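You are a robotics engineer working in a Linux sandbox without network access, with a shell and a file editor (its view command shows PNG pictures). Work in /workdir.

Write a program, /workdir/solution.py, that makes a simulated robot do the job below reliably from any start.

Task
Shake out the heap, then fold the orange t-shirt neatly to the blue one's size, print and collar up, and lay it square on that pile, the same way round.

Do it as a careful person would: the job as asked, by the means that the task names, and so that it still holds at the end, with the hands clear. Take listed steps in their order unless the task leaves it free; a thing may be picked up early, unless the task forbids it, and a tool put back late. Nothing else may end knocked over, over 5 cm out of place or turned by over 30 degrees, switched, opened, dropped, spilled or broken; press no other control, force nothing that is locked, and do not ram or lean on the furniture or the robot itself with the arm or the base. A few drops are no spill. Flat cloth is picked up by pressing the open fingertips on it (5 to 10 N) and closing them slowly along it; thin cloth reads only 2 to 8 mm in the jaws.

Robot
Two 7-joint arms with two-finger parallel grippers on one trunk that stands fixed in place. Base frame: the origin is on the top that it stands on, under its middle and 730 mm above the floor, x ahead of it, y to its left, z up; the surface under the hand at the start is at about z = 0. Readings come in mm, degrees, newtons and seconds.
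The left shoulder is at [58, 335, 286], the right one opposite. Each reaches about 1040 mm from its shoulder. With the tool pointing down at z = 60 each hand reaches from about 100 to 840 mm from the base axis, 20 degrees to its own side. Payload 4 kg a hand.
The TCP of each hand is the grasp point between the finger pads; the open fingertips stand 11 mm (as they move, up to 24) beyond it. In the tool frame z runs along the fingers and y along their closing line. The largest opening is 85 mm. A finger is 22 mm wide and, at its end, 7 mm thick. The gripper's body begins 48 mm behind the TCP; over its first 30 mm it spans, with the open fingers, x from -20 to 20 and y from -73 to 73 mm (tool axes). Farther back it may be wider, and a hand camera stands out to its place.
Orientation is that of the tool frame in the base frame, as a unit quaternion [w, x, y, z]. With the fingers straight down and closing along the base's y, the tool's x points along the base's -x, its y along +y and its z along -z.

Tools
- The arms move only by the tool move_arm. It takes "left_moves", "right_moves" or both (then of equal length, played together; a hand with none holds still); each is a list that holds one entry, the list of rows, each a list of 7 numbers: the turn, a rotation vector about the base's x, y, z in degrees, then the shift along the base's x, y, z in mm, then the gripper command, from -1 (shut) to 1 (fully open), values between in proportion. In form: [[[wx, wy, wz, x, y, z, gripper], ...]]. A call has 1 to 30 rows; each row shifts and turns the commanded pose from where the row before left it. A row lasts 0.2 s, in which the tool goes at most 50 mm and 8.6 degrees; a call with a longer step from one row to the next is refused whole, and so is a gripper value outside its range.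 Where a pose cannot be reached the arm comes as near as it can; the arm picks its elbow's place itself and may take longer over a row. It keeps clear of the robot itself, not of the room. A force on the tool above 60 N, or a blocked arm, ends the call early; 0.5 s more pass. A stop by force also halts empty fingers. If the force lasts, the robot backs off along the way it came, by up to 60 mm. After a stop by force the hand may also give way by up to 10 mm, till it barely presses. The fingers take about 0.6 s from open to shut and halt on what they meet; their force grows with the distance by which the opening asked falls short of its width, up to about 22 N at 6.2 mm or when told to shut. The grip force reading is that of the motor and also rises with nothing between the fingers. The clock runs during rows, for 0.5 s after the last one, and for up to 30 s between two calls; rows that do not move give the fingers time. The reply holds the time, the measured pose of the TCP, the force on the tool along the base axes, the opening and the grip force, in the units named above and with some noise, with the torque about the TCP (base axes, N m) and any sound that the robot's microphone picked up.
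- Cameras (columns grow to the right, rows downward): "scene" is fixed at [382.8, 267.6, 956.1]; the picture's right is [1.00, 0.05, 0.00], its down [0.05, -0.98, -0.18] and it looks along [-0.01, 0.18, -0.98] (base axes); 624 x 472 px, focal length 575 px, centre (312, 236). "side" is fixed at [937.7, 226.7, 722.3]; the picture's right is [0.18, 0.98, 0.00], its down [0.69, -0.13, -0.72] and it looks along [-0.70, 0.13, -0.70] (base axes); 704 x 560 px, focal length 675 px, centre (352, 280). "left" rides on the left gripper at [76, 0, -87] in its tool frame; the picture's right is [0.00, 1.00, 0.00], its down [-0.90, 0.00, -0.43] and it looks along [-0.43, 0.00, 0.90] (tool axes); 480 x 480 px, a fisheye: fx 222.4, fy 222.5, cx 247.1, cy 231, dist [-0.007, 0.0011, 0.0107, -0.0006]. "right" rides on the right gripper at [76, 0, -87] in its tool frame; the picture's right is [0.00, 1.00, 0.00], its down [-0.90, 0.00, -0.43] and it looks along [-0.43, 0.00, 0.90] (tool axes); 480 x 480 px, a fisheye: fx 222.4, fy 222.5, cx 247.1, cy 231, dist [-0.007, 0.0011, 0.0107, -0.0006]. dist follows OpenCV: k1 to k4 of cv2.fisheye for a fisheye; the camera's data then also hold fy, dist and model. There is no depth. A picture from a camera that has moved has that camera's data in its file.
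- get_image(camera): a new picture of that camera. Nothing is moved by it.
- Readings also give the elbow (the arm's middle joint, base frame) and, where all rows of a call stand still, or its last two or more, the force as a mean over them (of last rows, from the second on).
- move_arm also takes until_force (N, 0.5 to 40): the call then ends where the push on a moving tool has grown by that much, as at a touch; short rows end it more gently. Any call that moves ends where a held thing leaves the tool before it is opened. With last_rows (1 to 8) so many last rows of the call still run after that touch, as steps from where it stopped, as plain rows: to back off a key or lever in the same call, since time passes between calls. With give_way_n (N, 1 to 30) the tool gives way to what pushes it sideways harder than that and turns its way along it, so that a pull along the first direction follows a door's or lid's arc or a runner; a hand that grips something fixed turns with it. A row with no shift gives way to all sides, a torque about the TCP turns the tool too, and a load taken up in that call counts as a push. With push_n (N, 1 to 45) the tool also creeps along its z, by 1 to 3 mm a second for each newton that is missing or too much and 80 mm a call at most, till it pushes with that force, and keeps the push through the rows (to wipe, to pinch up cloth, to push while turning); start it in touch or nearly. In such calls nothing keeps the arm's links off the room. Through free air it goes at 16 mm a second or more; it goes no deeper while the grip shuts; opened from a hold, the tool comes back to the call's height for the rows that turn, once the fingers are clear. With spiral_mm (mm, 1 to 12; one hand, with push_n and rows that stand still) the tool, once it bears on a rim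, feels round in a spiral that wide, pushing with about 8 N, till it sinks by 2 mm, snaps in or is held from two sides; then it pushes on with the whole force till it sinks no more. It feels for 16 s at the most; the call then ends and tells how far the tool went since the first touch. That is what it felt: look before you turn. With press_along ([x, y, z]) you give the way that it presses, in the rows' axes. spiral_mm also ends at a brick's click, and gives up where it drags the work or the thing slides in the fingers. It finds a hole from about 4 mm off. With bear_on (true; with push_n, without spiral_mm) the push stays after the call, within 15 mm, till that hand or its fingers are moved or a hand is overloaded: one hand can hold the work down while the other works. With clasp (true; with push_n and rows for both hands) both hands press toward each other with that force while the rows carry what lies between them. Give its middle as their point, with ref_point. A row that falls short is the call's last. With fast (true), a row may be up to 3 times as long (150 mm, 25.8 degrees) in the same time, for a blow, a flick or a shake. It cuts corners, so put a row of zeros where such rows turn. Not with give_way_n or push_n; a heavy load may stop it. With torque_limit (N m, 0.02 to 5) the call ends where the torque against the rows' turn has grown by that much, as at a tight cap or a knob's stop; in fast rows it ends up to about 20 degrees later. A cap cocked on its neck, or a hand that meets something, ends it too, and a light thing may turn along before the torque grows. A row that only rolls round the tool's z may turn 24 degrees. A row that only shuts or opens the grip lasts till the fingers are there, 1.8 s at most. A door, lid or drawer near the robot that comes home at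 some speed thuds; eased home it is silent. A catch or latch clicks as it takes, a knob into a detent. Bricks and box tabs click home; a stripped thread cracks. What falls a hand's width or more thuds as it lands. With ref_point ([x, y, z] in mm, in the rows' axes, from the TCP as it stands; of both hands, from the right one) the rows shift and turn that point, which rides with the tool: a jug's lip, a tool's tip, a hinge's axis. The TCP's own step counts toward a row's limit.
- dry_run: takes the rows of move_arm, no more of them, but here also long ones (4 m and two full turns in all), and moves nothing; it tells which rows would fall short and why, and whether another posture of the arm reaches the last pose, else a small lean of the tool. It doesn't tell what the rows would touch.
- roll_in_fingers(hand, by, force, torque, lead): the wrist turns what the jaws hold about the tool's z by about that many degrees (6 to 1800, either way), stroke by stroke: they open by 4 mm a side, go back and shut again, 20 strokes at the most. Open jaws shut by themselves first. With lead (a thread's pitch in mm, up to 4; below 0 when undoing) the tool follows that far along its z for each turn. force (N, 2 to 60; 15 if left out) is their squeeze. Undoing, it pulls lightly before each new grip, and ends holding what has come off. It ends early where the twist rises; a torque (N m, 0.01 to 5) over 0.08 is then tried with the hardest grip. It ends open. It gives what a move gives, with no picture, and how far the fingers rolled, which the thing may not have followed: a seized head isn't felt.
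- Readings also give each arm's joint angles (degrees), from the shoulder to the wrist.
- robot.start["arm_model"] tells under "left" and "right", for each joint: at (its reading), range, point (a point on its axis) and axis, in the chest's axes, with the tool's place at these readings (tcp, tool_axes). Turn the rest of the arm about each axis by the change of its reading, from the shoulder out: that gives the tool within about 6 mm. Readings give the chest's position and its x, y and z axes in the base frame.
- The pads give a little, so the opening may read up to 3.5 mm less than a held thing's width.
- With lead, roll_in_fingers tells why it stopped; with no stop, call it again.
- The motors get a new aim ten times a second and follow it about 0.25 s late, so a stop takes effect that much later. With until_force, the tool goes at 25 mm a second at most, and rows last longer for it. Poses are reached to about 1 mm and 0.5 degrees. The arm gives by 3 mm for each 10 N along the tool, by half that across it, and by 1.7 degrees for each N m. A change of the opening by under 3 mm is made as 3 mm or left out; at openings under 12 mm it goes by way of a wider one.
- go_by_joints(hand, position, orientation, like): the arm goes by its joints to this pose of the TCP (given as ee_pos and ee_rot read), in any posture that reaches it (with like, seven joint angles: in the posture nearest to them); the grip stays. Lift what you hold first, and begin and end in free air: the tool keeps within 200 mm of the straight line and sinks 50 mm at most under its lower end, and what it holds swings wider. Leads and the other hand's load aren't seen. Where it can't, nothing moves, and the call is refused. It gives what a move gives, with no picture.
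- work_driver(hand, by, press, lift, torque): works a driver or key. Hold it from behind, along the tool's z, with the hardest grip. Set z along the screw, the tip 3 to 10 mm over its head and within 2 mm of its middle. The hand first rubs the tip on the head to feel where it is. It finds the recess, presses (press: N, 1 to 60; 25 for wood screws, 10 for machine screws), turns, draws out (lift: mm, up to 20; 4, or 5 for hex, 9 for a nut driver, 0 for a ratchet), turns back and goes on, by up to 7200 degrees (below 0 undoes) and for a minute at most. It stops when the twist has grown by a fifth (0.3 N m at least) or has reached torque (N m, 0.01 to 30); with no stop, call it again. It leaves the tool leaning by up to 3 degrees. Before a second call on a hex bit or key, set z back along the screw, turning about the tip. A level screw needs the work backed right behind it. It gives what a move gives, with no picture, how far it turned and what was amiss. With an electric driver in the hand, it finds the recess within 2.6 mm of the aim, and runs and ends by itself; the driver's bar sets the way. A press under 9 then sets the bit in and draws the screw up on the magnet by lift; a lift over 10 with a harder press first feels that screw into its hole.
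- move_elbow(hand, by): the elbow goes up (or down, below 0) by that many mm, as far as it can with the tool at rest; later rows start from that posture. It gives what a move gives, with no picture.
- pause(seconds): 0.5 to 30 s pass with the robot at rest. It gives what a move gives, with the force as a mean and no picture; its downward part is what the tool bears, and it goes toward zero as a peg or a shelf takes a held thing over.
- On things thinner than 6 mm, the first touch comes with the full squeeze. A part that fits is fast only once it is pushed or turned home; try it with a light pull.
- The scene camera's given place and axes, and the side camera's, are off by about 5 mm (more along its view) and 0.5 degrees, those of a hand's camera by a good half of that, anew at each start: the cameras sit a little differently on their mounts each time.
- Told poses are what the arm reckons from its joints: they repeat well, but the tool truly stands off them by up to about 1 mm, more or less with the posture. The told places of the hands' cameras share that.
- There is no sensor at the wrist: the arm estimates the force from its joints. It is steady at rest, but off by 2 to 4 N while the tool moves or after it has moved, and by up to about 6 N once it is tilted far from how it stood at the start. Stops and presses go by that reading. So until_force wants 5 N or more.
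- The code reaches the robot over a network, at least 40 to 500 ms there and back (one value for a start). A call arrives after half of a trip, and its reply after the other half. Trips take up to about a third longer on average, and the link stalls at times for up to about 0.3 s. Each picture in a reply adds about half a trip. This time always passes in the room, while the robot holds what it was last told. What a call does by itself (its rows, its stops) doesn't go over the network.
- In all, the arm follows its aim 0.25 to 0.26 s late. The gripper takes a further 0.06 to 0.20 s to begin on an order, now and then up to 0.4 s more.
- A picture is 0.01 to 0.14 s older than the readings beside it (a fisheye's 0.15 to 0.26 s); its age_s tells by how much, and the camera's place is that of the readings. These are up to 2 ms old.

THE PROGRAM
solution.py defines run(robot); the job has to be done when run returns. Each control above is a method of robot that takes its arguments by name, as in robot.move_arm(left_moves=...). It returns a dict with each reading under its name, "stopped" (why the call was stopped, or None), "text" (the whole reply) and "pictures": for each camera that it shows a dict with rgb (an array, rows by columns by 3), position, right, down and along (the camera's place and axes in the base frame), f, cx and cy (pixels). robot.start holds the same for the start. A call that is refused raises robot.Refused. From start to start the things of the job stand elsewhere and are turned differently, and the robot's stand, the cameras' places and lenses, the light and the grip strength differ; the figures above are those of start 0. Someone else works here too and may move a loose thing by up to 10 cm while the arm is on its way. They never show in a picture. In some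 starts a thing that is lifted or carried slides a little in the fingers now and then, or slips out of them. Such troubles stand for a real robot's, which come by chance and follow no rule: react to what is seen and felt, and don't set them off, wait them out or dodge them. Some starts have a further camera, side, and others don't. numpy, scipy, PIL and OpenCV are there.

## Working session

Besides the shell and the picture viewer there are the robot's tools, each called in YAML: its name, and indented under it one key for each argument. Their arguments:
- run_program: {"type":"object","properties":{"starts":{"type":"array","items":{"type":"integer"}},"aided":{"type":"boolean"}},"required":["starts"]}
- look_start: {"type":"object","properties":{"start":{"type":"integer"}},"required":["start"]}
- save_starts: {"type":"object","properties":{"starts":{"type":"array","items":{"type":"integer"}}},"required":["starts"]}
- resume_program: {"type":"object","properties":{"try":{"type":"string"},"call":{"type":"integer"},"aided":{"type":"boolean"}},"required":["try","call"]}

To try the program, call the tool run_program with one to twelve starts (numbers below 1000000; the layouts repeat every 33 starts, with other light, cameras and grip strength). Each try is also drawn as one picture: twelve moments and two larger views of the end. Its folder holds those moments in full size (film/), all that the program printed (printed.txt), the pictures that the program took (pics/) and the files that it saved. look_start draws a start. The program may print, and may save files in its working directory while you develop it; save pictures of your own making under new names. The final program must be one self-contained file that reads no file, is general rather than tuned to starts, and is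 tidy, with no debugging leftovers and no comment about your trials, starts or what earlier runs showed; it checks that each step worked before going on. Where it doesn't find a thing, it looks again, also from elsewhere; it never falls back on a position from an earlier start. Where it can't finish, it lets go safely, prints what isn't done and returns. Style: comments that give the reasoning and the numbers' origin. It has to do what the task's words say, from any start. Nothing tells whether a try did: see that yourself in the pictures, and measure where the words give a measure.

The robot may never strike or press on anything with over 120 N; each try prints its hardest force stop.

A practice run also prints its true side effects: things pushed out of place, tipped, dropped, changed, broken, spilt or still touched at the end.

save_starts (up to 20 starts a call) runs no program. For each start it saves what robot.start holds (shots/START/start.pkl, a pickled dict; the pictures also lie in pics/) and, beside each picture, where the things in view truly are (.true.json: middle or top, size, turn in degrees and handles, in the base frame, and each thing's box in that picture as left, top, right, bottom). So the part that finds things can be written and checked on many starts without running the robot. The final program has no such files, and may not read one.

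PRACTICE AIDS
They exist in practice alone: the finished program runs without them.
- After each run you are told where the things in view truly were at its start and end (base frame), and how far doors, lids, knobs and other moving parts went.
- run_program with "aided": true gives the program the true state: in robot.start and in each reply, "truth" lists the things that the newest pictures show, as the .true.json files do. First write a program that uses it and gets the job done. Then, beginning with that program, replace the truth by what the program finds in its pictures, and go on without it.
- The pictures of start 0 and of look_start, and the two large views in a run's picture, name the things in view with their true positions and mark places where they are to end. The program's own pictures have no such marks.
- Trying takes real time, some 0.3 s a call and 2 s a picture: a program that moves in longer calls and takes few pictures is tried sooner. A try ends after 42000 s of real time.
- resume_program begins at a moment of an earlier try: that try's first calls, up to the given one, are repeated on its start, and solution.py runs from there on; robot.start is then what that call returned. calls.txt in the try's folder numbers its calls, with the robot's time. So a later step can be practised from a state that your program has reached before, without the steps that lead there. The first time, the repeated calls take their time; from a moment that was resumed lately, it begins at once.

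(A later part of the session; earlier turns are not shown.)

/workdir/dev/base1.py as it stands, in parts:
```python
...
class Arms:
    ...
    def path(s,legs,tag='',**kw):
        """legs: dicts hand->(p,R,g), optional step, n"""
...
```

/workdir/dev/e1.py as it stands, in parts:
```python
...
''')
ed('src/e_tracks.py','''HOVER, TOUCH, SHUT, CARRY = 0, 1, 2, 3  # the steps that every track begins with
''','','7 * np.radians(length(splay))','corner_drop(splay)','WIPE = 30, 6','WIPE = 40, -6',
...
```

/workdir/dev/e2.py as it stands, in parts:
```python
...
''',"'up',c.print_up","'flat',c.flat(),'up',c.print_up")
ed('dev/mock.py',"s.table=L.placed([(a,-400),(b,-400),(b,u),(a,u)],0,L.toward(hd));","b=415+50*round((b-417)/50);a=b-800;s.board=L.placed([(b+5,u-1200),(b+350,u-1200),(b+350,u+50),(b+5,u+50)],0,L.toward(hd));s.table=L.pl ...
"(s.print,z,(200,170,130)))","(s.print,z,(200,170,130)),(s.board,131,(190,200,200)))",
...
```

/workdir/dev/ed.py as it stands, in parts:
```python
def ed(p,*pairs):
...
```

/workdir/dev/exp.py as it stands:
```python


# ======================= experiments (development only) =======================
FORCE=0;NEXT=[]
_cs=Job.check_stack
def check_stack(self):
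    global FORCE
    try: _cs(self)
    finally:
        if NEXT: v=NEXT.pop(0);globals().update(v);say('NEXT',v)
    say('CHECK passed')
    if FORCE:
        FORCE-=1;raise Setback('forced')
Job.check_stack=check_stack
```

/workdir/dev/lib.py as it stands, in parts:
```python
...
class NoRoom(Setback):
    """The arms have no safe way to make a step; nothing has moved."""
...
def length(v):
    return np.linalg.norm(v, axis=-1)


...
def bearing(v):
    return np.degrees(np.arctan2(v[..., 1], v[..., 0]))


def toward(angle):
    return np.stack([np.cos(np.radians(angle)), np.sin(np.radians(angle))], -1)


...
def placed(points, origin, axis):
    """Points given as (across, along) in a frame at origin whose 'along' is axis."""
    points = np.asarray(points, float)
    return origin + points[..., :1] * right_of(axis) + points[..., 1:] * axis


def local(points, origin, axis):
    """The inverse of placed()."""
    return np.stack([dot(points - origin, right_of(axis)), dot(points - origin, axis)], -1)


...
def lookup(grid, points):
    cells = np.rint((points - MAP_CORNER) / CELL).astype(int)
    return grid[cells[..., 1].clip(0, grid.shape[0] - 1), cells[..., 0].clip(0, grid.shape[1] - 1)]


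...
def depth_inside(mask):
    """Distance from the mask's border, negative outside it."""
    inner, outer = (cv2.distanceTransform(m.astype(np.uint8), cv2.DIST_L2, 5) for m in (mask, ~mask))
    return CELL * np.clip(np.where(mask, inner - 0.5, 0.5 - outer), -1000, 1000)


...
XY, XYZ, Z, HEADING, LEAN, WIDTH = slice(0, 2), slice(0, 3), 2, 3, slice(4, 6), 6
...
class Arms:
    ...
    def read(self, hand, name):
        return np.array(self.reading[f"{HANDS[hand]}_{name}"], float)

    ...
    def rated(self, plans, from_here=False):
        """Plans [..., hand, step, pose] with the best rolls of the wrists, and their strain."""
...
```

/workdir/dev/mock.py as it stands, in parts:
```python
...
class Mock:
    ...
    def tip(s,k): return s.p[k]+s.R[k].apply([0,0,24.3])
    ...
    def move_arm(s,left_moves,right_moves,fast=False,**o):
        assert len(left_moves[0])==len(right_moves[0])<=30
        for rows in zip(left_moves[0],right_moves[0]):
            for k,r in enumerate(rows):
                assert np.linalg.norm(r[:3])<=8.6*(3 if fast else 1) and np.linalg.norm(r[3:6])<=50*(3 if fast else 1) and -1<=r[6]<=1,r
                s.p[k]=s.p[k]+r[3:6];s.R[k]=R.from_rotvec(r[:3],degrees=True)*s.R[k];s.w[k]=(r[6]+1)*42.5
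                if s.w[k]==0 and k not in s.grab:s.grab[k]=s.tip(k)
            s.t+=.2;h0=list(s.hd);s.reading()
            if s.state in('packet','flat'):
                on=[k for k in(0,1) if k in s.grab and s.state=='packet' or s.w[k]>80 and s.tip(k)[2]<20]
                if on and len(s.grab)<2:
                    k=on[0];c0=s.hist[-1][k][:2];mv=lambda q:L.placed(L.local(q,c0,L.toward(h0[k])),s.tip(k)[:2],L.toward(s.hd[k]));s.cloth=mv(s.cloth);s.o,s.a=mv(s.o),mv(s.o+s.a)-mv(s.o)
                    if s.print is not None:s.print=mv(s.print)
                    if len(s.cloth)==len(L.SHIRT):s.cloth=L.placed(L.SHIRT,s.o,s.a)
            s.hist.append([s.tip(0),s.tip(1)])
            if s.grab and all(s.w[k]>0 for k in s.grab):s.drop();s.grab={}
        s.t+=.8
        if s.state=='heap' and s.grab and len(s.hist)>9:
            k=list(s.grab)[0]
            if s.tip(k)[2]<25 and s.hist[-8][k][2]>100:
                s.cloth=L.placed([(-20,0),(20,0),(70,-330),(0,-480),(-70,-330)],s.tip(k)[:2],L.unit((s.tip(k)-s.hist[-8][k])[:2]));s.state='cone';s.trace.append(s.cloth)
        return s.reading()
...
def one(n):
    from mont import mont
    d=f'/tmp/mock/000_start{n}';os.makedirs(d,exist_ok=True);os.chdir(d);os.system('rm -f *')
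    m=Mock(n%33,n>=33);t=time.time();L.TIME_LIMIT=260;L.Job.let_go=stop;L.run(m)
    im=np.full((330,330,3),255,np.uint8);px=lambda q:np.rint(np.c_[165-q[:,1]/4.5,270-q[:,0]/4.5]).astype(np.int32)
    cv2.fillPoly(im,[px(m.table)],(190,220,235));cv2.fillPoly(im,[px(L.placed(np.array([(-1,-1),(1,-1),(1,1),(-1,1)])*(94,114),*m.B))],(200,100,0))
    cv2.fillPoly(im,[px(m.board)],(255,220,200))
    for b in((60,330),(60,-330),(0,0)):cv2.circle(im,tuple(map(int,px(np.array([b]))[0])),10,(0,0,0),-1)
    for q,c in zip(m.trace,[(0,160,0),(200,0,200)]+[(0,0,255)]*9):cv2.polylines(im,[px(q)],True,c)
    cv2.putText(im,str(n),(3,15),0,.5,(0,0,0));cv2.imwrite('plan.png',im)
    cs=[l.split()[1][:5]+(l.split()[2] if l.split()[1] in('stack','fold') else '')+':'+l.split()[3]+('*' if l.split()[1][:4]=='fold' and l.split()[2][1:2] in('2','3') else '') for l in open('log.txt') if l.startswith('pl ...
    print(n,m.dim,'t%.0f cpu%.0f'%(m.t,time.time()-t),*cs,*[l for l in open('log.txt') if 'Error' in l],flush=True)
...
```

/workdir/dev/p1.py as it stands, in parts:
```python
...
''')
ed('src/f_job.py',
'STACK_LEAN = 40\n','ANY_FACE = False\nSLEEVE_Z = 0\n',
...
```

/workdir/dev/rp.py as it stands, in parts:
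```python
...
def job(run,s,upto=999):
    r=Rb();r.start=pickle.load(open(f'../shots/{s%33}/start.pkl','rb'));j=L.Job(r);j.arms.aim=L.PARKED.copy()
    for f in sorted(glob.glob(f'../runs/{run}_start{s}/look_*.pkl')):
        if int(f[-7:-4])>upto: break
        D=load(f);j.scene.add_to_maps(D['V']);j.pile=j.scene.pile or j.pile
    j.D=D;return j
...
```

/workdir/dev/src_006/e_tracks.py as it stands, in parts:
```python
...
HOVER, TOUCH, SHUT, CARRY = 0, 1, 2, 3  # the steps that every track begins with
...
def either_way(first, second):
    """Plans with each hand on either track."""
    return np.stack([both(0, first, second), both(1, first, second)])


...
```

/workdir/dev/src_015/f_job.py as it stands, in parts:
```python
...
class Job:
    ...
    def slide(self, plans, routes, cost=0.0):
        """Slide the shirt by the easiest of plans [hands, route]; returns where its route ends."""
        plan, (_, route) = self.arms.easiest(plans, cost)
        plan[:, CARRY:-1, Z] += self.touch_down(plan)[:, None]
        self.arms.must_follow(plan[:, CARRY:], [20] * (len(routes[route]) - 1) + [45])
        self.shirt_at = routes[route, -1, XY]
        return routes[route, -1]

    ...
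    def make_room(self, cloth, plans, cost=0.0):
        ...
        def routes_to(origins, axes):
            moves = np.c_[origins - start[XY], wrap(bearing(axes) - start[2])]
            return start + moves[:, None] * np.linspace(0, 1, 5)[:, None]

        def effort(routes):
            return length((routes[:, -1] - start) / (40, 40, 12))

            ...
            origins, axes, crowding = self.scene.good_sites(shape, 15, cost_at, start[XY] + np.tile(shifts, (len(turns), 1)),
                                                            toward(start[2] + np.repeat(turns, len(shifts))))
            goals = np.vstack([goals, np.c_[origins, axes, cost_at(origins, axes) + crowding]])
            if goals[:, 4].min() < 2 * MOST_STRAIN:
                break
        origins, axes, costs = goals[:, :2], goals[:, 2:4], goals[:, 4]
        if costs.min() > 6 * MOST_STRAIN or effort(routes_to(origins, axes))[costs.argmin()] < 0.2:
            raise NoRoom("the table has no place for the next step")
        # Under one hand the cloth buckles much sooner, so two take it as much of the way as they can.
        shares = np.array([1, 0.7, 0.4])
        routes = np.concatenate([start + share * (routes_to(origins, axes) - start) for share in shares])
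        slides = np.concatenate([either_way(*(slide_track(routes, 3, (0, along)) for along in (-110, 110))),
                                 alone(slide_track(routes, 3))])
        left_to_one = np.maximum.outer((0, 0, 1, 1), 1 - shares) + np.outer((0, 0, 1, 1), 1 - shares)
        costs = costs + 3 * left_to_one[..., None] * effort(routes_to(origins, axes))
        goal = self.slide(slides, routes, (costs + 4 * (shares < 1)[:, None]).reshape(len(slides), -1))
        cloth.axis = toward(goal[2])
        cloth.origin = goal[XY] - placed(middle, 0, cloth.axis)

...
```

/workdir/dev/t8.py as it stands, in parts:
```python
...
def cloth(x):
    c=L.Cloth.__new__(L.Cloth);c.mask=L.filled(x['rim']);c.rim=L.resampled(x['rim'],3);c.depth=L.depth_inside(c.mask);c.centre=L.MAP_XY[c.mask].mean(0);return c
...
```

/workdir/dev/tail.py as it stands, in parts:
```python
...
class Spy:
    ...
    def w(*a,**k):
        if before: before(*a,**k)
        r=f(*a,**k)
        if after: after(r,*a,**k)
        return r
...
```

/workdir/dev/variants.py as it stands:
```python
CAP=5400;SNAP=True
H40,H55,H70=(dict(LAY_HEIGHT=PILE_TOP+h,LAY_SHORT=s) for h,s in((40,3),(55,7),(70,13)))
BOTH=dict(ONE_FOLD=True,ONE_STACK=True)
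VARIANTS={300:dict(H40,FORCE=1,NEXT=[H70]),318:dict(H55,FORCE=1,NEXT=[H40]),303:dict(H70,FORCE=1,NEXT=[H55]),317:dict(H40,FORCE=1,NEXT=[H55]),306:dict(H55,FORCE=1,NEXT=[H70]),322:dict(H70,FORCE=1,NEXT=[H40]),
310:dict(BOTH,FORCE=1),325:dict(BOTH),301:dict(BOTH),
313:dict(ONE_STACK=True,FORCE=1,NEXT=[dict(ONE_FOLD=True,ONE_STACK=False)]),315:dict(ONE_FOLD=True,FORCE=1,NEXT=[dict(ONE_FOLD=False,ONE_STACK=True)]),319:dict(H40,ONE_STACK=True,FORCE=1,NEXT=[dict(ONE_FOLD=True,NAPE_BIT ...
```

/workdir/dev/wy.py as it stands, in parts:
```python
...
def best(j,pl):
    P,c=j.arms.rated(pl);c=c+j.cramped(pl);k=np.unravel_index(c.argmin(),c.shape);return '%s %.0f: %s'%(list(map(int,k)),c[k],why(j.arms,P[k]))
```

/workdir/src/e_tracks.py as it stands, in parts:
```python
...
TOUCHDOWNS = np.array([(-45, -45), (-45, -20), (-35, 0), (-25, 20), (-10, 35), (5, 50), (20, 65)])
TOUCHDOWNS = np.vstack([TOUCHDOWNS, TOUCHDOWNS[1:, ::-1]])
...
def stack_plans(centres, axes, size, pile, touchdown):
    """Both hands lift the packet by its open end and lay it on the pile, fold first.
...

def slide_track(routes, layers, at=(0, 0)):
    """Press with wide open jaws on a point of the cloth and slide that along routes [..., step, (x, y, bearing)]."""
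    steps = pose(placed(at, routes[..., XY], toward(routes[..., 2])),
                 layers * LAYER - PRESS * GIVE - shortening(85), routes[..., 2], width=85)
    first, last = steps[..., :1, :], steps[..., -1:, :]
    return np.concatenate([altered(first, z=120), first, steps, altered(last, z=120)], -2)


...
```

```bash
cd /workdir/dev; export OMP_NUM_THREADS=1; cat > /tmp/e.py <<'EOF'
import sys;sys.path.insert(0,'.')
from ed import ed
ed('src/f_job.py',
("        # Under one hand the cloth buckles much sooner","        cloth.axis = toward(goal[2])"),
'''        # Under one hand the cloth buckles, so it takes two, and they may have to go part of the way at a time.
        shares = np.array([1, 0.6, 0.3])
        routes = routes_to(origins, axes)[costs.argsort()[:24]]
        costs = np.sort(costs)[:24] + (1 - shares[:, None]) * (5 + 2 * effort(routes))
        routes = np.concatenate([start + share * (routes - start) for share in shares])
        pairs = [pair for pair in PRESS_PAIRS if lookup(depth_inside(cloth.mask), placed(pair, start[XY], cloth.axis)).min() > 25]
        if not pairs:
            raise NoRoom("the shirt lies too crumpled to be slid")
        slides = np.concatenate([either_way(*(slide_track(routes, 3, at) for at in pair)) for pair in pairs])
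        goal = self.slide(slides, routes, costs.ravel() + np.repeat(length(np.mean(pairs, 1)) / 30, 2)[:, None])
''')
ed('src/e_tracks.py',
"def slide_track(",'''# Where two hands may press on the flat or the side-folded shirt, as (across, along) from its middle.
PRESS_PAIRS = np.array([[(0, -110), (0, 110)], [(0, -160), (0, 160)], [(0, -160), (0, 40)], [(0, -40), (0, 160)],
                        [(-40, -110), (40, 110)], [(40, -110), (-40, 110)], [(-100, 0), (100, 0)]])


def slide_track(''')
ed('dev/mock.py',"k=on[0];c0=s.hist[-1][k][:2];mv=lambda q:L.placed(L.local(q,c0,L.toward(h0[k])),s.tip(k)[:2],L.toward(s.hd[k]))","k=on[0];c0=s.hist[-1][k][:2];mv=lambda q:L.placed(L.local(q,c0,L.toward(h0[k])),s.tip(k)[:2],L.toward(s.hd[k]))")
EOF
python /tmp/e.py; cd ..; echo 'VARIANTS={};CAP=400;SNAP=False' > dev/variants.py; sed -i 's/L.TIME_LIMIT=260/L.TIME_LIMIT=330/' dev/mock.py; sh build.sh; time sh dev/mk.sh "[34,37,45,46,61,1,4,12,13,28]"
```

```text
1 1 (45, 365, 858) t179 cpu47 lay_b:3/27 fold_:1/10 stack-:NO367 slide:1/36 stack[4,6]:5/8 OK
1 4 (45, 365, 803) t183 cpu60 lay_b:1/46 make_:0/2 fold[9]:7/7 stack-:NO225 slide:0/12 stack[0,0]:6/2 OK
1 12 (45, 365, 762) t183 cpu58 lay_b:3/45 make_:0/1 fold[9]:8/8 stack-:NO340 slide:1/13 stack[0,0]:5/1 OK
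1 13 (45, 365, 759) t189 cpu64 lay_b:8/41 fold_:4/9 make_:1/6 stack-:NO240 slide:0/16 stack[2,6]:5/5 OK
1 28 (45, 365, 753) t185 cpu55 lay_b:5/47 make_:0/1 fold[9]:7/7 stack-:NO383 slide:0/16 stack[0,1]:4/4 OK
1 34 (45, 365, 858) t217 cpu53 lay_b:3/27 make_:1/6 lay_b:2/18 stack-:NO23 slide:1/33 stack[4,6]:5/8 OK
1 37 (45, 365, 803) t271 cpu126 lay_b:1/46 make_:0/3 lay_b:2/33 make_:0/3 make_:0/15 make_:1/9 make_:3/10 make_:6/10 stack-:NO60 slide:0/10 stack[0,0]:6/2 OK
1 45 (45, 365, 762) t266 cpu135 lay_b:3/45 make_:0/4 lay_b:2/29 make_:0/2 make_:0/14 make_:1/9 make_:4/10 make_:6/9 stack-:NO71 slide:0/9 stack[0,0]:5/1 OK
1 46 (45, 365, 759) t227 cpu80 lay_b:8/41 make_:1/6 lay_b:2/22 fold_:3/8 make_:0/8 stack-:NO15 slide:0/9 stack[2,6]:5/5 OK
1 61 (45, 365, 753) t223 cpu88 lay_b:5/47 make_:0/4 lay_b:2/31 fold_:4/13 make_:0/8 stack-:NO14 slide:0/12 stack[0,1]:4/4 OK
real	6m30.479s
user	12m30.954s
sys	0m7.348s
```

View /workdir/dev/m.png

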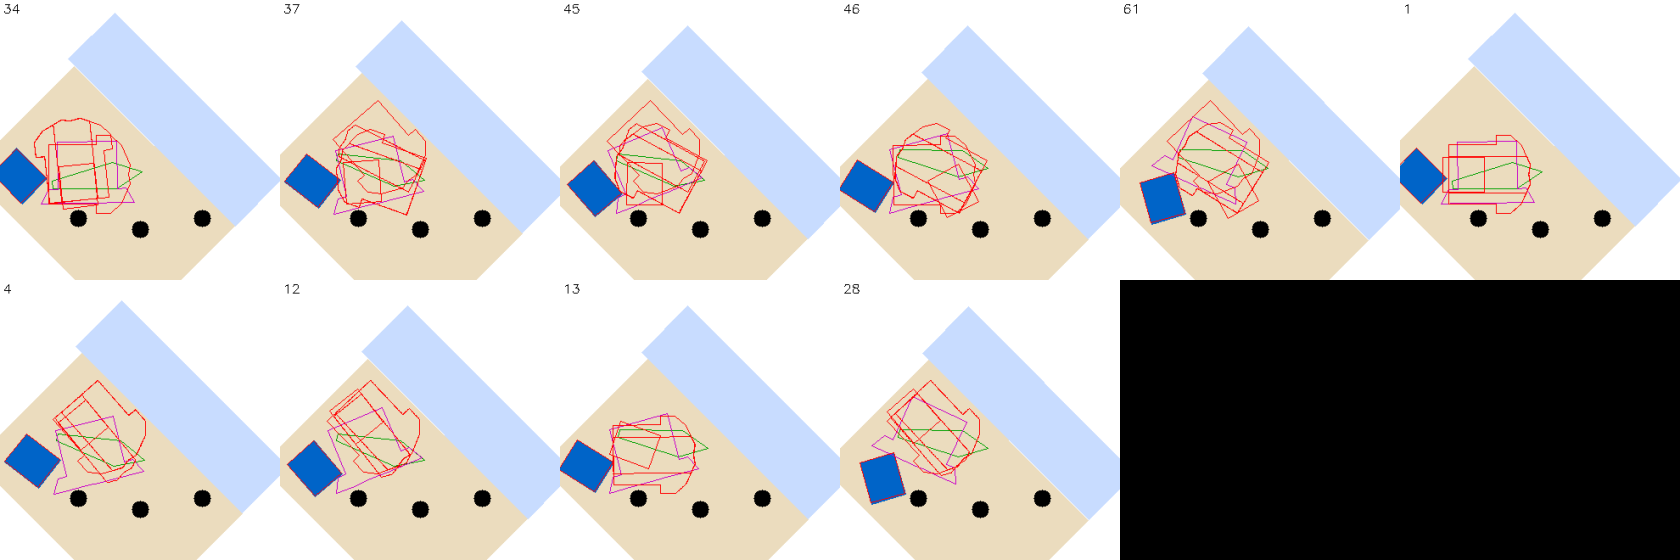

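```bash
cd /workdir; for s in 37 46; do grep "^plan [msfl]\|^box\|^room\|^cloth\|make_room\|slide" -A0 /tmp/mock/000_start$s/log.txt | grep -v "plan look\|^--" | cut -c1-150 | tail -34; echo; done; grep -A1 "plan make_room" /tmp/mock/000_start37/log.txt | grep why
```

```text
room: strain 178 cramped 0 key 179
plan make_room [11,25] 1/9
82 slide.touch_down [12] t 175.1 real 76 | [466,350] z60.5 F[0,0,0] w85.0 | [301,184] z60.5 F[0,0,0] w85.0 
83 slide.touch_down [10] t 177.9 real 76 | [466,350] z12.5 F[0,0,7] w85.0 | [301,184] z12.5 F[0,0,7] w85.0 
84 make_room.slide [7] t 180.1 real 76 | [488,344] z144.3 F[0,0,0] w85.0 | [284,228] z144.3 F[0,0,0] w85.0 
box 87 [258,571] -128 [184,224] out 0 full 0.99
box 87 [383,285] 9 [187,429] out 2 full 0.99
room: strain 47 cramped 0 key 49
plan make_room [11,48] 3/10
88 slide.touch_down [13] t 186.9 real 89 | [488,343] z60.5 F[0,0,0] w85.0 | [284,228] z60.5 F[0,0,0] w85.0 
89 slide.touch_down [10] t 189.7 real 89 | [488,343] z12.5 F[0,0,7] w85.0 | [284,228] z12.5 F[0,0,7] w85.0 
90 make_room.slide [7] t 191.9 real 89 | [491,340] z144.3 F[0,0,0] w85.0 | [280,237] z144.3 F[0,0,0] w85.0 
box 93 [258,571] -128 [184,224] out 0 full 0.99
box 93 [384,288] 6 [188,429] out 1 full 0.99
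room: strain 26 cramped 0 key 26
plan make_room [11,5] 6/10
94 slide.touch_down [13] t 198.7 real 106 | [491,340] z60.5 F[0,0,0] w85.0 | [281,237] z60.5 F[0,0,0] w85.0 
95 slide.touch_down [10] t 201.5 real 106 | [491,340] z12.5 F[0,0,7] w85.0 | [281,237] z12.5 F[0,0,7] w85.0 
96 make_room.slide [7] t 203.7 real 106 | [499,366] z144.3 F[0,0,0] w85.0 | [286,269] z144.3 F[0,0,0] w85.0 
box 99 [257,571] -128 [184,224] out 0 full 0.99
box 99 [391,317] 4 [188,429] out 1 full 0.99
plan fold [6] 3/3
box 107 [258,571] -128 [183,224] out -0 full 0.99
box 107 [253,305] -176 [184,220] out 1 full 0.99
box 110 [257,571] -128 [183,223] out -0 full 0.99
plan stack - NO60
plan slide_packet [1,0] 0/10
111 slide.touch_down [9] t 232.9 real 122 | [400,490] z384.3 F[0,0,0] w45.0 | [253,305] z65.7 F[0,0,0] w85.0 
112 slide.touch_down [10] t 235.7 real 122 | [400,490] z384.3 F[0,0,0] w45.0 | [253,305] z17.7 F[0,0,7] w85.0 
113 slide_packet.slide [13] t 239.1 real 122 | [400,490] z384.3 F[0,0,0] w45.0 | [327,156] z144.3 F[0,0,0] w85.0 
box 116 [326,156] 152 [185,220] out 0 full 0.99
box 119 [258,571] -128 [183,224] out -0 full 0.99
plan stack [0,0] 6/2
box 128 [260,574] -128 [187,224] out 0 full 0.99

cloth 37 overlap 0.954 flat True up True [289,461] -90 hems 1
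room: strain 195 cramped 0 key 198
plan make_room [8,0] 1/6
38 slide.touch_down [15] t 82.9 real 29 | [329,356] z60.7 F[0,0,0] w85.0 | [250,135] z60.5 F[0,0,0] w85.0 
39 slide.touch_down [10] t 85.7 real 29 | [329,356] z12.7 F[0,0,7] w85.0 | [250,135] z12.5 F[0,0,7] w85.0 
40 make_room.slide [11] t 88.7 real 29 | [361,213] z144.3 F[0,0,0] w85.0 | [155,102] z144.3 F[0,0,0] w85.0 
cloth 43 overlap 0.987 flat True up True [402,319] -132 hems 1
plan lay_by_hem [0,59] 2/22
box 53 [228,604] -122 [185,224] out 0 full 0.99
cloth 53 overlap 0.957 flat True up False [227,39] 62 hems 1
plan fold_side [2,0] 0/0
box 61 [228,604] -122 [184,225] out 0 full 0.99
plan fold_side [0,0] 3/8
box 69 [228,604] -122 [184,225] out 0 full 0.99
box 69 [328,229] 62 [192,429] out 1 full 0.99
room: strain 184 cramped 0 key 183
plan make_room [3,0] 0/8
70 slide.touch_down [11] t 152.9 real 61 | [405,372] z60.5 F[0,0,0] w85.0 | [254,90] z60.5 F[0,0,0] w85.0 
71 slide.touch_down [10] t 155.7 real 61 | [405,372] z12.5 F[0,0,7] w85.0 | [254,90] z12.5 F[0,0,7] w85.0 
72 make_room.slide [11] t 158.7 real 61 | [466,290] z144.3 F[0,0,0] w85.0 | [186,136] z144.3 F[0,0,0] w85.0 
box 75 [228,604] -122 [185,224] out 0 full 0.99
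box 75 [324,213] 29 [192,428] out 2 full 0.99
plan fold [10] 5/5
box 83 [203,144] -151 [184,220] out 1 full 0.99
box 86 [229,604] -122 [183,224] out 0 full 0.99
plan stack - NO15
plan slide_packet [1,0] 0/9
87 slide.touch_down [7] t 188.3 real 74 | [400,490] z384.3 F[0,0,0] w45.0 | [203,144] z65.7 F[0,0,0] w85.0 
88 slide.touch_down [10] t 191.1 real 74 | [400,490] z384.3 F[0,0,0] w45.0 | [203,144] z17.7 F[0,0,7] w85.0 
89 slide_packet.slide [11] t 194.1 real 74 | [400,490] z384.3 F[0,0,0] w45.0 | [341,150] z144.3 F[0,0,0] w85.0 
box 92 [341,149] 155 [184,221] out 0 full 0.99
box 95 [228,604] -122 [183,224] out 0 full 0.99
plan stack [2,6] 5/5
box 104 [231,607] -122 [187,224] out 1 full 0.99

   why arms 7@6.7
```

```bash
cd /workdir/dev; export OMP_NUM_THREADS=1; cat > /tmp/e.py <<'EOF'
import sys;sys.path.insert(0,'.')
from ed import ed
ed('src/f_job.py',"(5 + 2 * effort(routes))","(25 + 2 * effort(routes))","cloth.axis)).min() > 25]","cloth.axis)).min() > 45]")
ed('src/e_tracks.py',"[(-40, -110), (40, 110)], [(40, -110), (-40, 110)]","[(-30, -110), (30, 110)], [(30, -110), (-30, 110)]")
EOF
python /tmp/e.py; cd ..; sh build.sh; cd dev; cat > fs.py <<'EOF'
# fs.py run:start:upto ... : the transfer's least strain by touchdown, with a real try's maps
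from wy import *
import itertools,sys
def one(a):
    run,s,n=a.split(':');j=job(run,int(s),int(n));o=['%s L%d pile %s %.0f'%(a,int(s)%33,j.pile.centre.round(),bearing(j.pile.axis))]
    G=np.array(list(itertools.product(range(260,440,60),range(0,260,80),range(120,230,25))),float);c,ax=G[:,:2],toward(G[:,2]);size=np.array([186,220.])
    pl=stack_plans(c,ax,size,j.pile,TOUCHDOWNS[0])[:1];i=j.arms.rated(pl[...,:CARRY+1,:])[1][0].argmin()
    for t in TOUCHDOWNS[[0,2,4,6,8,10]]:
        o.append('  %s %s %s'%(G[i],t,best(j,stack_plans(c[i],ax[i],size,j.pile,t))))
    return '\n'.join(o)
from multiprocessing import Pool
print(*Pool(2).map(one,sys.argv[1:]),sep='\n')
EOF
python fs.py 015:325:130 014:292:400 012:226:200 015:310:100 012:199:100 015:301:100 | cut -c1-170; grep -h "^plan stack\|^plan slide_p\|^box\|SETB" ../runs/014_start292/log.txt | tail -32 | cut -c1-100
```

```text
015:325:130 L28 pile [171. 515.] -163
  [380.  80. 120.] [-45 -45] [1] 3: arms 3@3.3
  [380.  80. 120.] [-35   0] [1] 3: arms 3@3.3
  [380.  80. 120.] [-10  35] [1] 3: arms 3@3.3
  [380.  80. 120.] [20 65] [11] 7: Llean 3@1.0 Rlean 2@13.0 Rfixed 2@5.7 arms 5@5.7
  [380.  80. 120.] [  0 -35] [1] 3: arms 3@3.3
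  [380.  80. 120.] [ 35 -10] [1] 3: arms 3@3.3
014:292:400 L28 pile [ 90. 511.] -143
  [380.  80. 120.] [-45 -45] [11] 37: Llean 3@1.0 Rlean 2@7.0 Rfixed 40@12.0 arms 5@9.0
  [380.  80. 120.] [-35   0] [11] 37: Llean 3@1.0 Rlean 2@13.0 Rfixed 40@12.0 arms 5@5.7
  [380.  80. 120.] [-10  35] [11] 37: Llean 3@1.0 Rlean 2@13.0 Rfixed 40@12.0 arms 5@5.7
  [380.  80. 120.] [20 65] [11] 38: Llean 3@1.0 Rlean 2@13.0 Rfixed 40@12.0 arms 12@5.7
  [380.  80. 120.] [  0 -35] [11] 37: Llean 3@1.0 Rlean 2@7.0 Rfixed 40@12.0 arms 5@5.7
  [380.  80. 120.] [ 35 -10] [11] 37: Llean 3@1.0 Rlean 2@13.0 Rfixed 40@12.0 arms 5@5.7
012:226:200 L28 pile [168. 516.] -171
  [380.  80. 120.] [-45 -45] [1] 6: Rfixed 3@12.0 arms 7@9.0
  [380.  80. 120.] [-35   0] [1] 6: Rfixed 3@12.0 arms 7@9.0
  [380.  80. 120.] [-10  35] [1] 6: Rfixed 3@12.0 arms 7@9.0
  [380.  80. 120.] [20 65] [11] 18: Llean 3@1.0 Rfixed 12@5.7 arms 11@6.0
  [380.  80. 120.] [  0 -35] [1] 6: Rfixed 3@12.0 arms 7@9.0
  [380.  80. 120.] [ 35 -10] [1] 6: Rfixed 3@12.0 arms 7@9.0
015:310:100 L13 pile [230. 601.] -121
  [380.  80. 120.] [-45 -45] [3] 23: Rfar 19@7.0 Rstraight 2@7.3 Rlean 5@7.0 arms 4@3.3
  [380.  80. 120.] [-35   0] [1] 4: Rlean 4@7.0 arms 4@3.3
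  [380.  80. 120.] [-10  35] [3] 4: Rlean 3@7.0 arms 4@3.3
  [380.  80. 120.] [20 65] [3] 4: Rlean 2@7.0 arms 4@3.3
  [380.  80. 120.] [  0 -35] [8] 12: Llean 3@1.0 Rfar 6@7.0 Rlean 6@7.0 arms 4@3.3
  [380.  80. 120.] [ 35 -10] [1] 6: Rlean 5@7.0 arms 4@3.3
012:199:100 L1 pile [282. 647.] -134
  [380.  80. 120.] [-45 -45] [9] 111: Llean 3@1.0 Rfar 116@7.0 Rstraight 2@6.7 Rroll 94@1.0 Rlean 7@7.0
  [380.  80. 120.] [-35   0] [3] 17: Rfar 12@7.0 Rstraight 2@8.0 Rlean 5@7.0 arms 3@3.3
  [380.  80. 120.] [-10  35] [1] 5: Rlean 4@7.0 arms 4@3.3
  [380.  80. 120.] [20 65] [3] 4: Rlean 3@7.0 arms 3@3.3
  [380.  80. 120.] [  0 -35] [9] 87: Llean 3@1.0 Rfar 82@7.0 Rstraight 2@7.3 Rroll 94@1.0 Rlean 6@7.0
  [380.  80. 120.] [ 35 -10] [3] 27: Rfar 24@7.0 Rstraight 2@8.0 Rlean 6@7.0 arms 3@3.3
015:301:100 L4 pile [258. 576.] -126
  [380.  80. 120.] [-45 -45] [8] 7: Llean 3@1.0 Rlean 5@7.0 arms 4@3.3
  [380.  80. 120.] [-35   0] [3] 4: Rlean 3@7.0 arms 3@3.3
  [380.  80. 120.] [-10  35] [3] 3: Rlean 2@7.0 arms 3@3.3
  [380.  80. 120.] [20 65] [3] 3: Rlean 2@7.0 arms 3@3.3
  [380.  80. 120.] [  0 -35] [1] 6: Rlean 5@7.0 arms 4@3.3
  [380.  80. 120.] [ 35 -10] [3] 4: Rlean 3@7.0 arms 3@3.3
box 130 [329,225] 24 [192,425] out 4 full 0.97
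box 139 [204,167] -152 [200,222] out 4 full 0.95
SETBACK the arms have no room for the next step
plan stack - NO14
plan slide_packet [1,0] 1/14
box 150 [309,88] -158 [200,225] out 7 full 0.94
plan stack [0,5] 11/11
box 164 [167,522] -166 [203,200] out 20 full 0.95
SETBACK the shirt is not folded neatly
SETBACK the fingers came down on something else than the shirt
box 274 [368,280] -133 [176,427] out 13 full 0.99
box 282 [465,386] 50 [175,210] out 7 full 0.94
SETBACK the arms have no room for the next step
plan stack - NO467
plan slide_packet [0,0] 0/117
box 292 [391,157] -165 [175,224] out 4 full 0.96
SETBACK the arms have no room for the next step
plan stack - NO43
plan slide_packet [0,0] 0/87
box 303 [385,150] -163 [173,224] out 5 full 0.97
SETBACK the arms have no room for the next step
plan stack - NO43
plan slide_packet [0,0] 0/87
box 314 [383,149] -163 [174,224] out 5 full 0.97
SETBACK the arms have no room for the next step
plan stack - NO42
plan slide_packet [0,0] 0/86
box 325 [386,147] -162 [174,224] out 5 full 0.97
SETBACK the arms have no room for the next step
plan stack - NO43
plan slide_packet [0,0] 0/87
SETBACK the hands have no room to take the folded shirt
```

```bash
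cd /workdir/dev; export OMP_NUM_THREADS=1; cat > hl.py <<'EOF'
# hl.py run... : hem lays: grip span, true distance of the grips from the hem corners, outcome
import sys,glob,re,numpy as np
for run in sys.argv[1:]:
  for d in sorted(glob.glob(f'../runs/{run}_start*')):
    log=open(d+'/log.txt').read();s=d.split('start')[1]
    cl=list(re.finditer(r'\ncloth (\d+) overlap (\S+) flat (\S+) up (\S+) .*',log));k=0
    for m,nx in zip(cl,cl[1:]):
        b=log[m.end():nx.start()]
        if 'plan lay_by_hem [' not in b or 'SETBACK' in b:
            if 'make_room' not in b:k=0
            continue
        k+=1;g=np.array([eval(x) for x in re.findall(r'lay_out.pinch .*?\| (\[\S+\]) .*?\| (\[\S+\])',b)[0]]);w=re.findall(r'lay_out.pinch .*? w(\S+) .*? w(\S+)',b)[0]
        T=np.array(eval(re.findall(r'#T (\S+)',log[:m.start()])[-1]))[:2,:2];e=np.linalg.norm(g[:,None]-T,axis=-1).min(1)
        print('%s:%s:%s'%(run,s,m[1]),'n',k,'span %.0f'%np.linalg.norm(g[0]-g[1]),'err',e.astype(int).tolist(),'w',*w,'from',m[2],m[3][0],m[4][0],'->',nx[2],nx[3][0],nx[4][0])
EOF
python hl.py 011 012 013 014 015 > /tmp/hl; wc -l /tmp/hl; awk '$(NF-1)=="F"' /tmp/hl | sort -k5n; echo; awk '$(NF-1)=="T" && $(NF-5)=="F"{print $5"/"($10>$11?$10:$11)}' /tmp/hl | sort -n | tr '\n' ' '; awk '$(NF-5)=="T"{n++; f+=($(NF-1)=="T")}END{print "\nfrom flat",n,f}' /tmp/hl
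```

```text
160 /tmp/hl
014:277:210 n 2 span 243 err [30, 39] w 4.5 3.6 from 0.757 F F -> 0.781 F F
014:277:196 n 1 span 244 err [27, 33] w 3.1 3.6 from 0.539 F F -> 0.757 F F
011:160:132 n 3 span 248 err [31, 24] w 4.8 6.5 from 0.796 F F -> 0.853 F F
015:319:113 n 1 span 249 err [12, 42] w 3.6 3.6 from 0.473 F F -> 0.769 F T
011:159:62 n 1 span 250 err [273, 32] w 8.3 2.9 from 0.683 F F -> 0.722 F T
011:156:103 n 2 span 252 err [25, 35] w 3.2 3.6 from 0.825 F T -> 0.830 F F
013:254:29 n 1 span 252 err [37, 41] w 4.5 7.2 from 0.410 F F -> 0.579 F T
011:156:115 n 3 span 253 err [27, 16] w 6.1 3.6 from 0.830 F F -> 0.849 F F
011:166:68 n 3 span 253 err [19, 21] w 5.2 3.5 from 0.808 F F -> 0.857 F F
014:274:45 n 1 span 253 err [15, 39] w 4.5 5.1 from 0.605 F F -> 0.852 F F
015:319:124 n 2 span 254 err [20, 37] w 3.2 4.0 from 0.769 F T -> 0.771 F F
011:141:39 n 1 span 256 err [44, 29] w 3.9 5.6 from 0.347 F F -> 0.896 F T
011:166:57 n 2 span 256 err [27, 46] w 3.5 4.0 from 0.910 T T -> 0.808 F F
013:254:95 n 1 span 256 err [37, 31] w 4.0 5.2 from 0.481 F F -> 0.878 F T
011:141:50 n 2 span 257 err [39, 36] w 5.6 4.5 from 0.896 F T -> 0.843 F F
014:290:313 n 1 span 259 err [30, 23] w 5.2 4.4 from 0.629 F F -> 0.857 F F
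011:160:64 n 3 span 260 err [34, 21] w 4.0 4.8 from 0.813 F F -> 0.854 F F
014:290:324 n 2 span 262 err [38, 20] w 4.8 4.0 from 0.857 F F -> 0.847 F F
015:318:167 n 1 span 262 err [44, 278] w 4.0 2.3 from 0.464 F F -> 0.628 F T
013:254:54 n 3 span 264 err [43, 25] w 3.2 5.5 from 0.425 F F -> 0.737 F F
014:283:60 n 2 span 264 err [39, 21] w 4.9 5.7 from 0.618 F F -> 0.649 F F
013:245:42 n 1 span 265 err [34, 36] w 3.6 4.0 from 0.890 F T -> 0.874 F F
014:277:223 n 3 span 265 err [39, 59] w 3.9 3.9 from 0.781 F F -> 0.777 F F
014:290:336 n 3 span 267 err [24, 29] w 5.6 4.8 from 0.847 F F -> 0.860 F F
011:156:90 n 1 span 270 err [24, 34] w 4.0 3.2 from 0.700 F F -> 0.825 F T
012:199:43 n 1 span 270 err [38, 39] w 4.3 3.2 from 0.756 F T -> 0.885 F F
015:319:137 n 3 span 270 err [33, 67] w 3.2 4.8 from 0.771 F F -> 0.792 F F
014:290:199 n 3 span 271 err [89, 101] w 5.2 4.8 from 0.667 F F -> 0.704 F F
011:145:53 n 2 span 272 err [30, 46] w 3.2 3.2 from 0.925 T T -> 0.895 F F
013:245:116 n 1 span 272 err [22, 34] w 2.3 4.0 from 0.447 F F -> 0.886 F F
011:160:122 n 2 span 273 err [18, 37] w 3.6 3.6 from 0.886 T T -> 0.796 F F
011:160:52 n 2 span 273 err [26, 41] w 3.6 3.2 from 0.889 T T -> 0.813 F F
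011:141:63 n 3 span 275 err [25, 46] w 3.9 5.3 from 0.843 F F -> 0.924 F F
011:159:75 n 2 span 278 err [34, 30] w 4.7 5.7 from 0.722 F T -> 0.875 F F
011:159:85 n 3 span 278 err [27, 31] w 3.1 4.4 from 0.875 F F -> 0.891 F F
012:225:75 n 1 span 278 err [394, 297] w 2.3 3.9 from 0.726 F F -> 0.888 F F
013:254:41 n 2 span 280 err [23, 18] w 4.5 2.8 from 0.579 F T -> 0.425 F F
013:263:42 n 1 span 280 err [34, 35] w 3.3 3.7 from 0.850 F T -> 0.884 F F
014:283:41 n 1 span 282 err [38, 25] w 3.4 6.1 from 0.423 F F -> 0.601 F F
014:283:72 n 3 span 282 err [31, 21] w 3.4 3.4 from 0.649 F F -> 0.671 F F
014:290:179 n 2 span 284 err [113, 98] w 5.2 4.4 from 0.716 F F -> 0.692 F F
011:137:42 n 1 span 285 err [33, 39] w 5.5 4.4 from 0.852 F F -> 0.877 F F
011:143:57 n 2 span 285 err [30, 35] w 3.1 3.1 from 0.905 T T -> 0.909 F F
015:306:171 n 1 span 285 err [28, 68] w 3.6 4.0 from 0.523 F F -> 0.818 F T
013:243:64 n 2 span 286 err [35, 28] w 7.0 3.3 from 0.924 T T -> 0.909 F F
014:294:55 n 2 span 286 err [31, 33] w 4.4 4.4 from 0.926 T T -> 0.909 F F
012:202:83 n 2 span 287 err [24, 25] w 5.9 4.0 from 0.916 T T -> 0.907 F F
013:245:241 n 2 span 287 err [28, 36] w 2.9 4.9 from 0.911 T T -> 0.898 F F
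013:262:58 n 2 span 287 err [27, 32] w 4.8 4.8 from 0.907 T T -> 0.918 F F
014:283:135 n 2 span 287 err [32, 34] w 3.4 3.4 from 0.926 T T -> 0.891 F F
011:159:131 n 1 span 288 err [11, 29] w 4.4 3.9 from 0.713 F F -> 0.895 F F
011:159:142 n 2 span 288 err [13, 34] w 4.4 3.9 from 0.895 F F -> 0.876 F F
014:290:169 n 1 span 291 err [95, 157] w 3.2 4.0 from 0.634 F T -> 0.716 F F

246/2.5 254/4.3 255/5.1 263/4.1 266/3.6 266/4.0 266/4.5 267/3.4 268/6.5 269/3.0 269/3.5 269/3.6 269/4.0 269/4.4 269/4.4 270/3.1 270/5.9 271/3.6 271/3.6 271/4.0 271/4.4 272/3.9 272/4.8 272/5.7 272/5.9 272/6.7 274/3.1 274/3.2 274/3.3 274/4.0 274/4.0 275/3.2 275/4.3 275/4.6 275/5.0 275/6.8 276/3.2 276/3.5 276/3.5 276/3.6 276/3.6 276/4.0 276/4.1 276/5.2 276/5.3 277/3.1 277/4.4 277/4.6 277/6.3 278/3.6 278/3.6 278/3.6 278/3.9 278/4.8 278/5.2 279/3.2 279/3.5 279/3.6 279/3.6 279/4.4 280/3.1 280/3.5 280/3.5 280/5.1 280/5.3 281/3.2 281/3.2 281/3.6 281/3.6 281/3.7 281/4.3 282/4.8 282/5.7 283/3.1 284/3.6 284/3.6 284/7.6 286/3.5 286/7.8 287/3.3 287/4.2 288/3.2 288/4.0 288/5.5 289/5.8 292/4.0 
from flat 32 21
```

```bash
cd /workdir; ls; wc -l src/*; cat build.sh; cat dev/variants.py
```

```text
build.sh
dev
pics
runs
shots
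solution.py
src
start0
  161 src/a_geometry.py
  211 src/b_vision.py
  374 src/c_arms.py
  209 src/d_scene.py
  216 src/e_tracks.py
  506 src/f_job.py
 1677 total
cd /workdir; cat src/[a-f]_*.py > dev/lib.py
if [ "$1" = final ]; then cp dev/lib.py solution.py; else cat dev/lib.py dev/exp.py dev/tail.py dev/variants.py > solution.py; fi
VARIANTS={};CAP=400;SNAP=False
```

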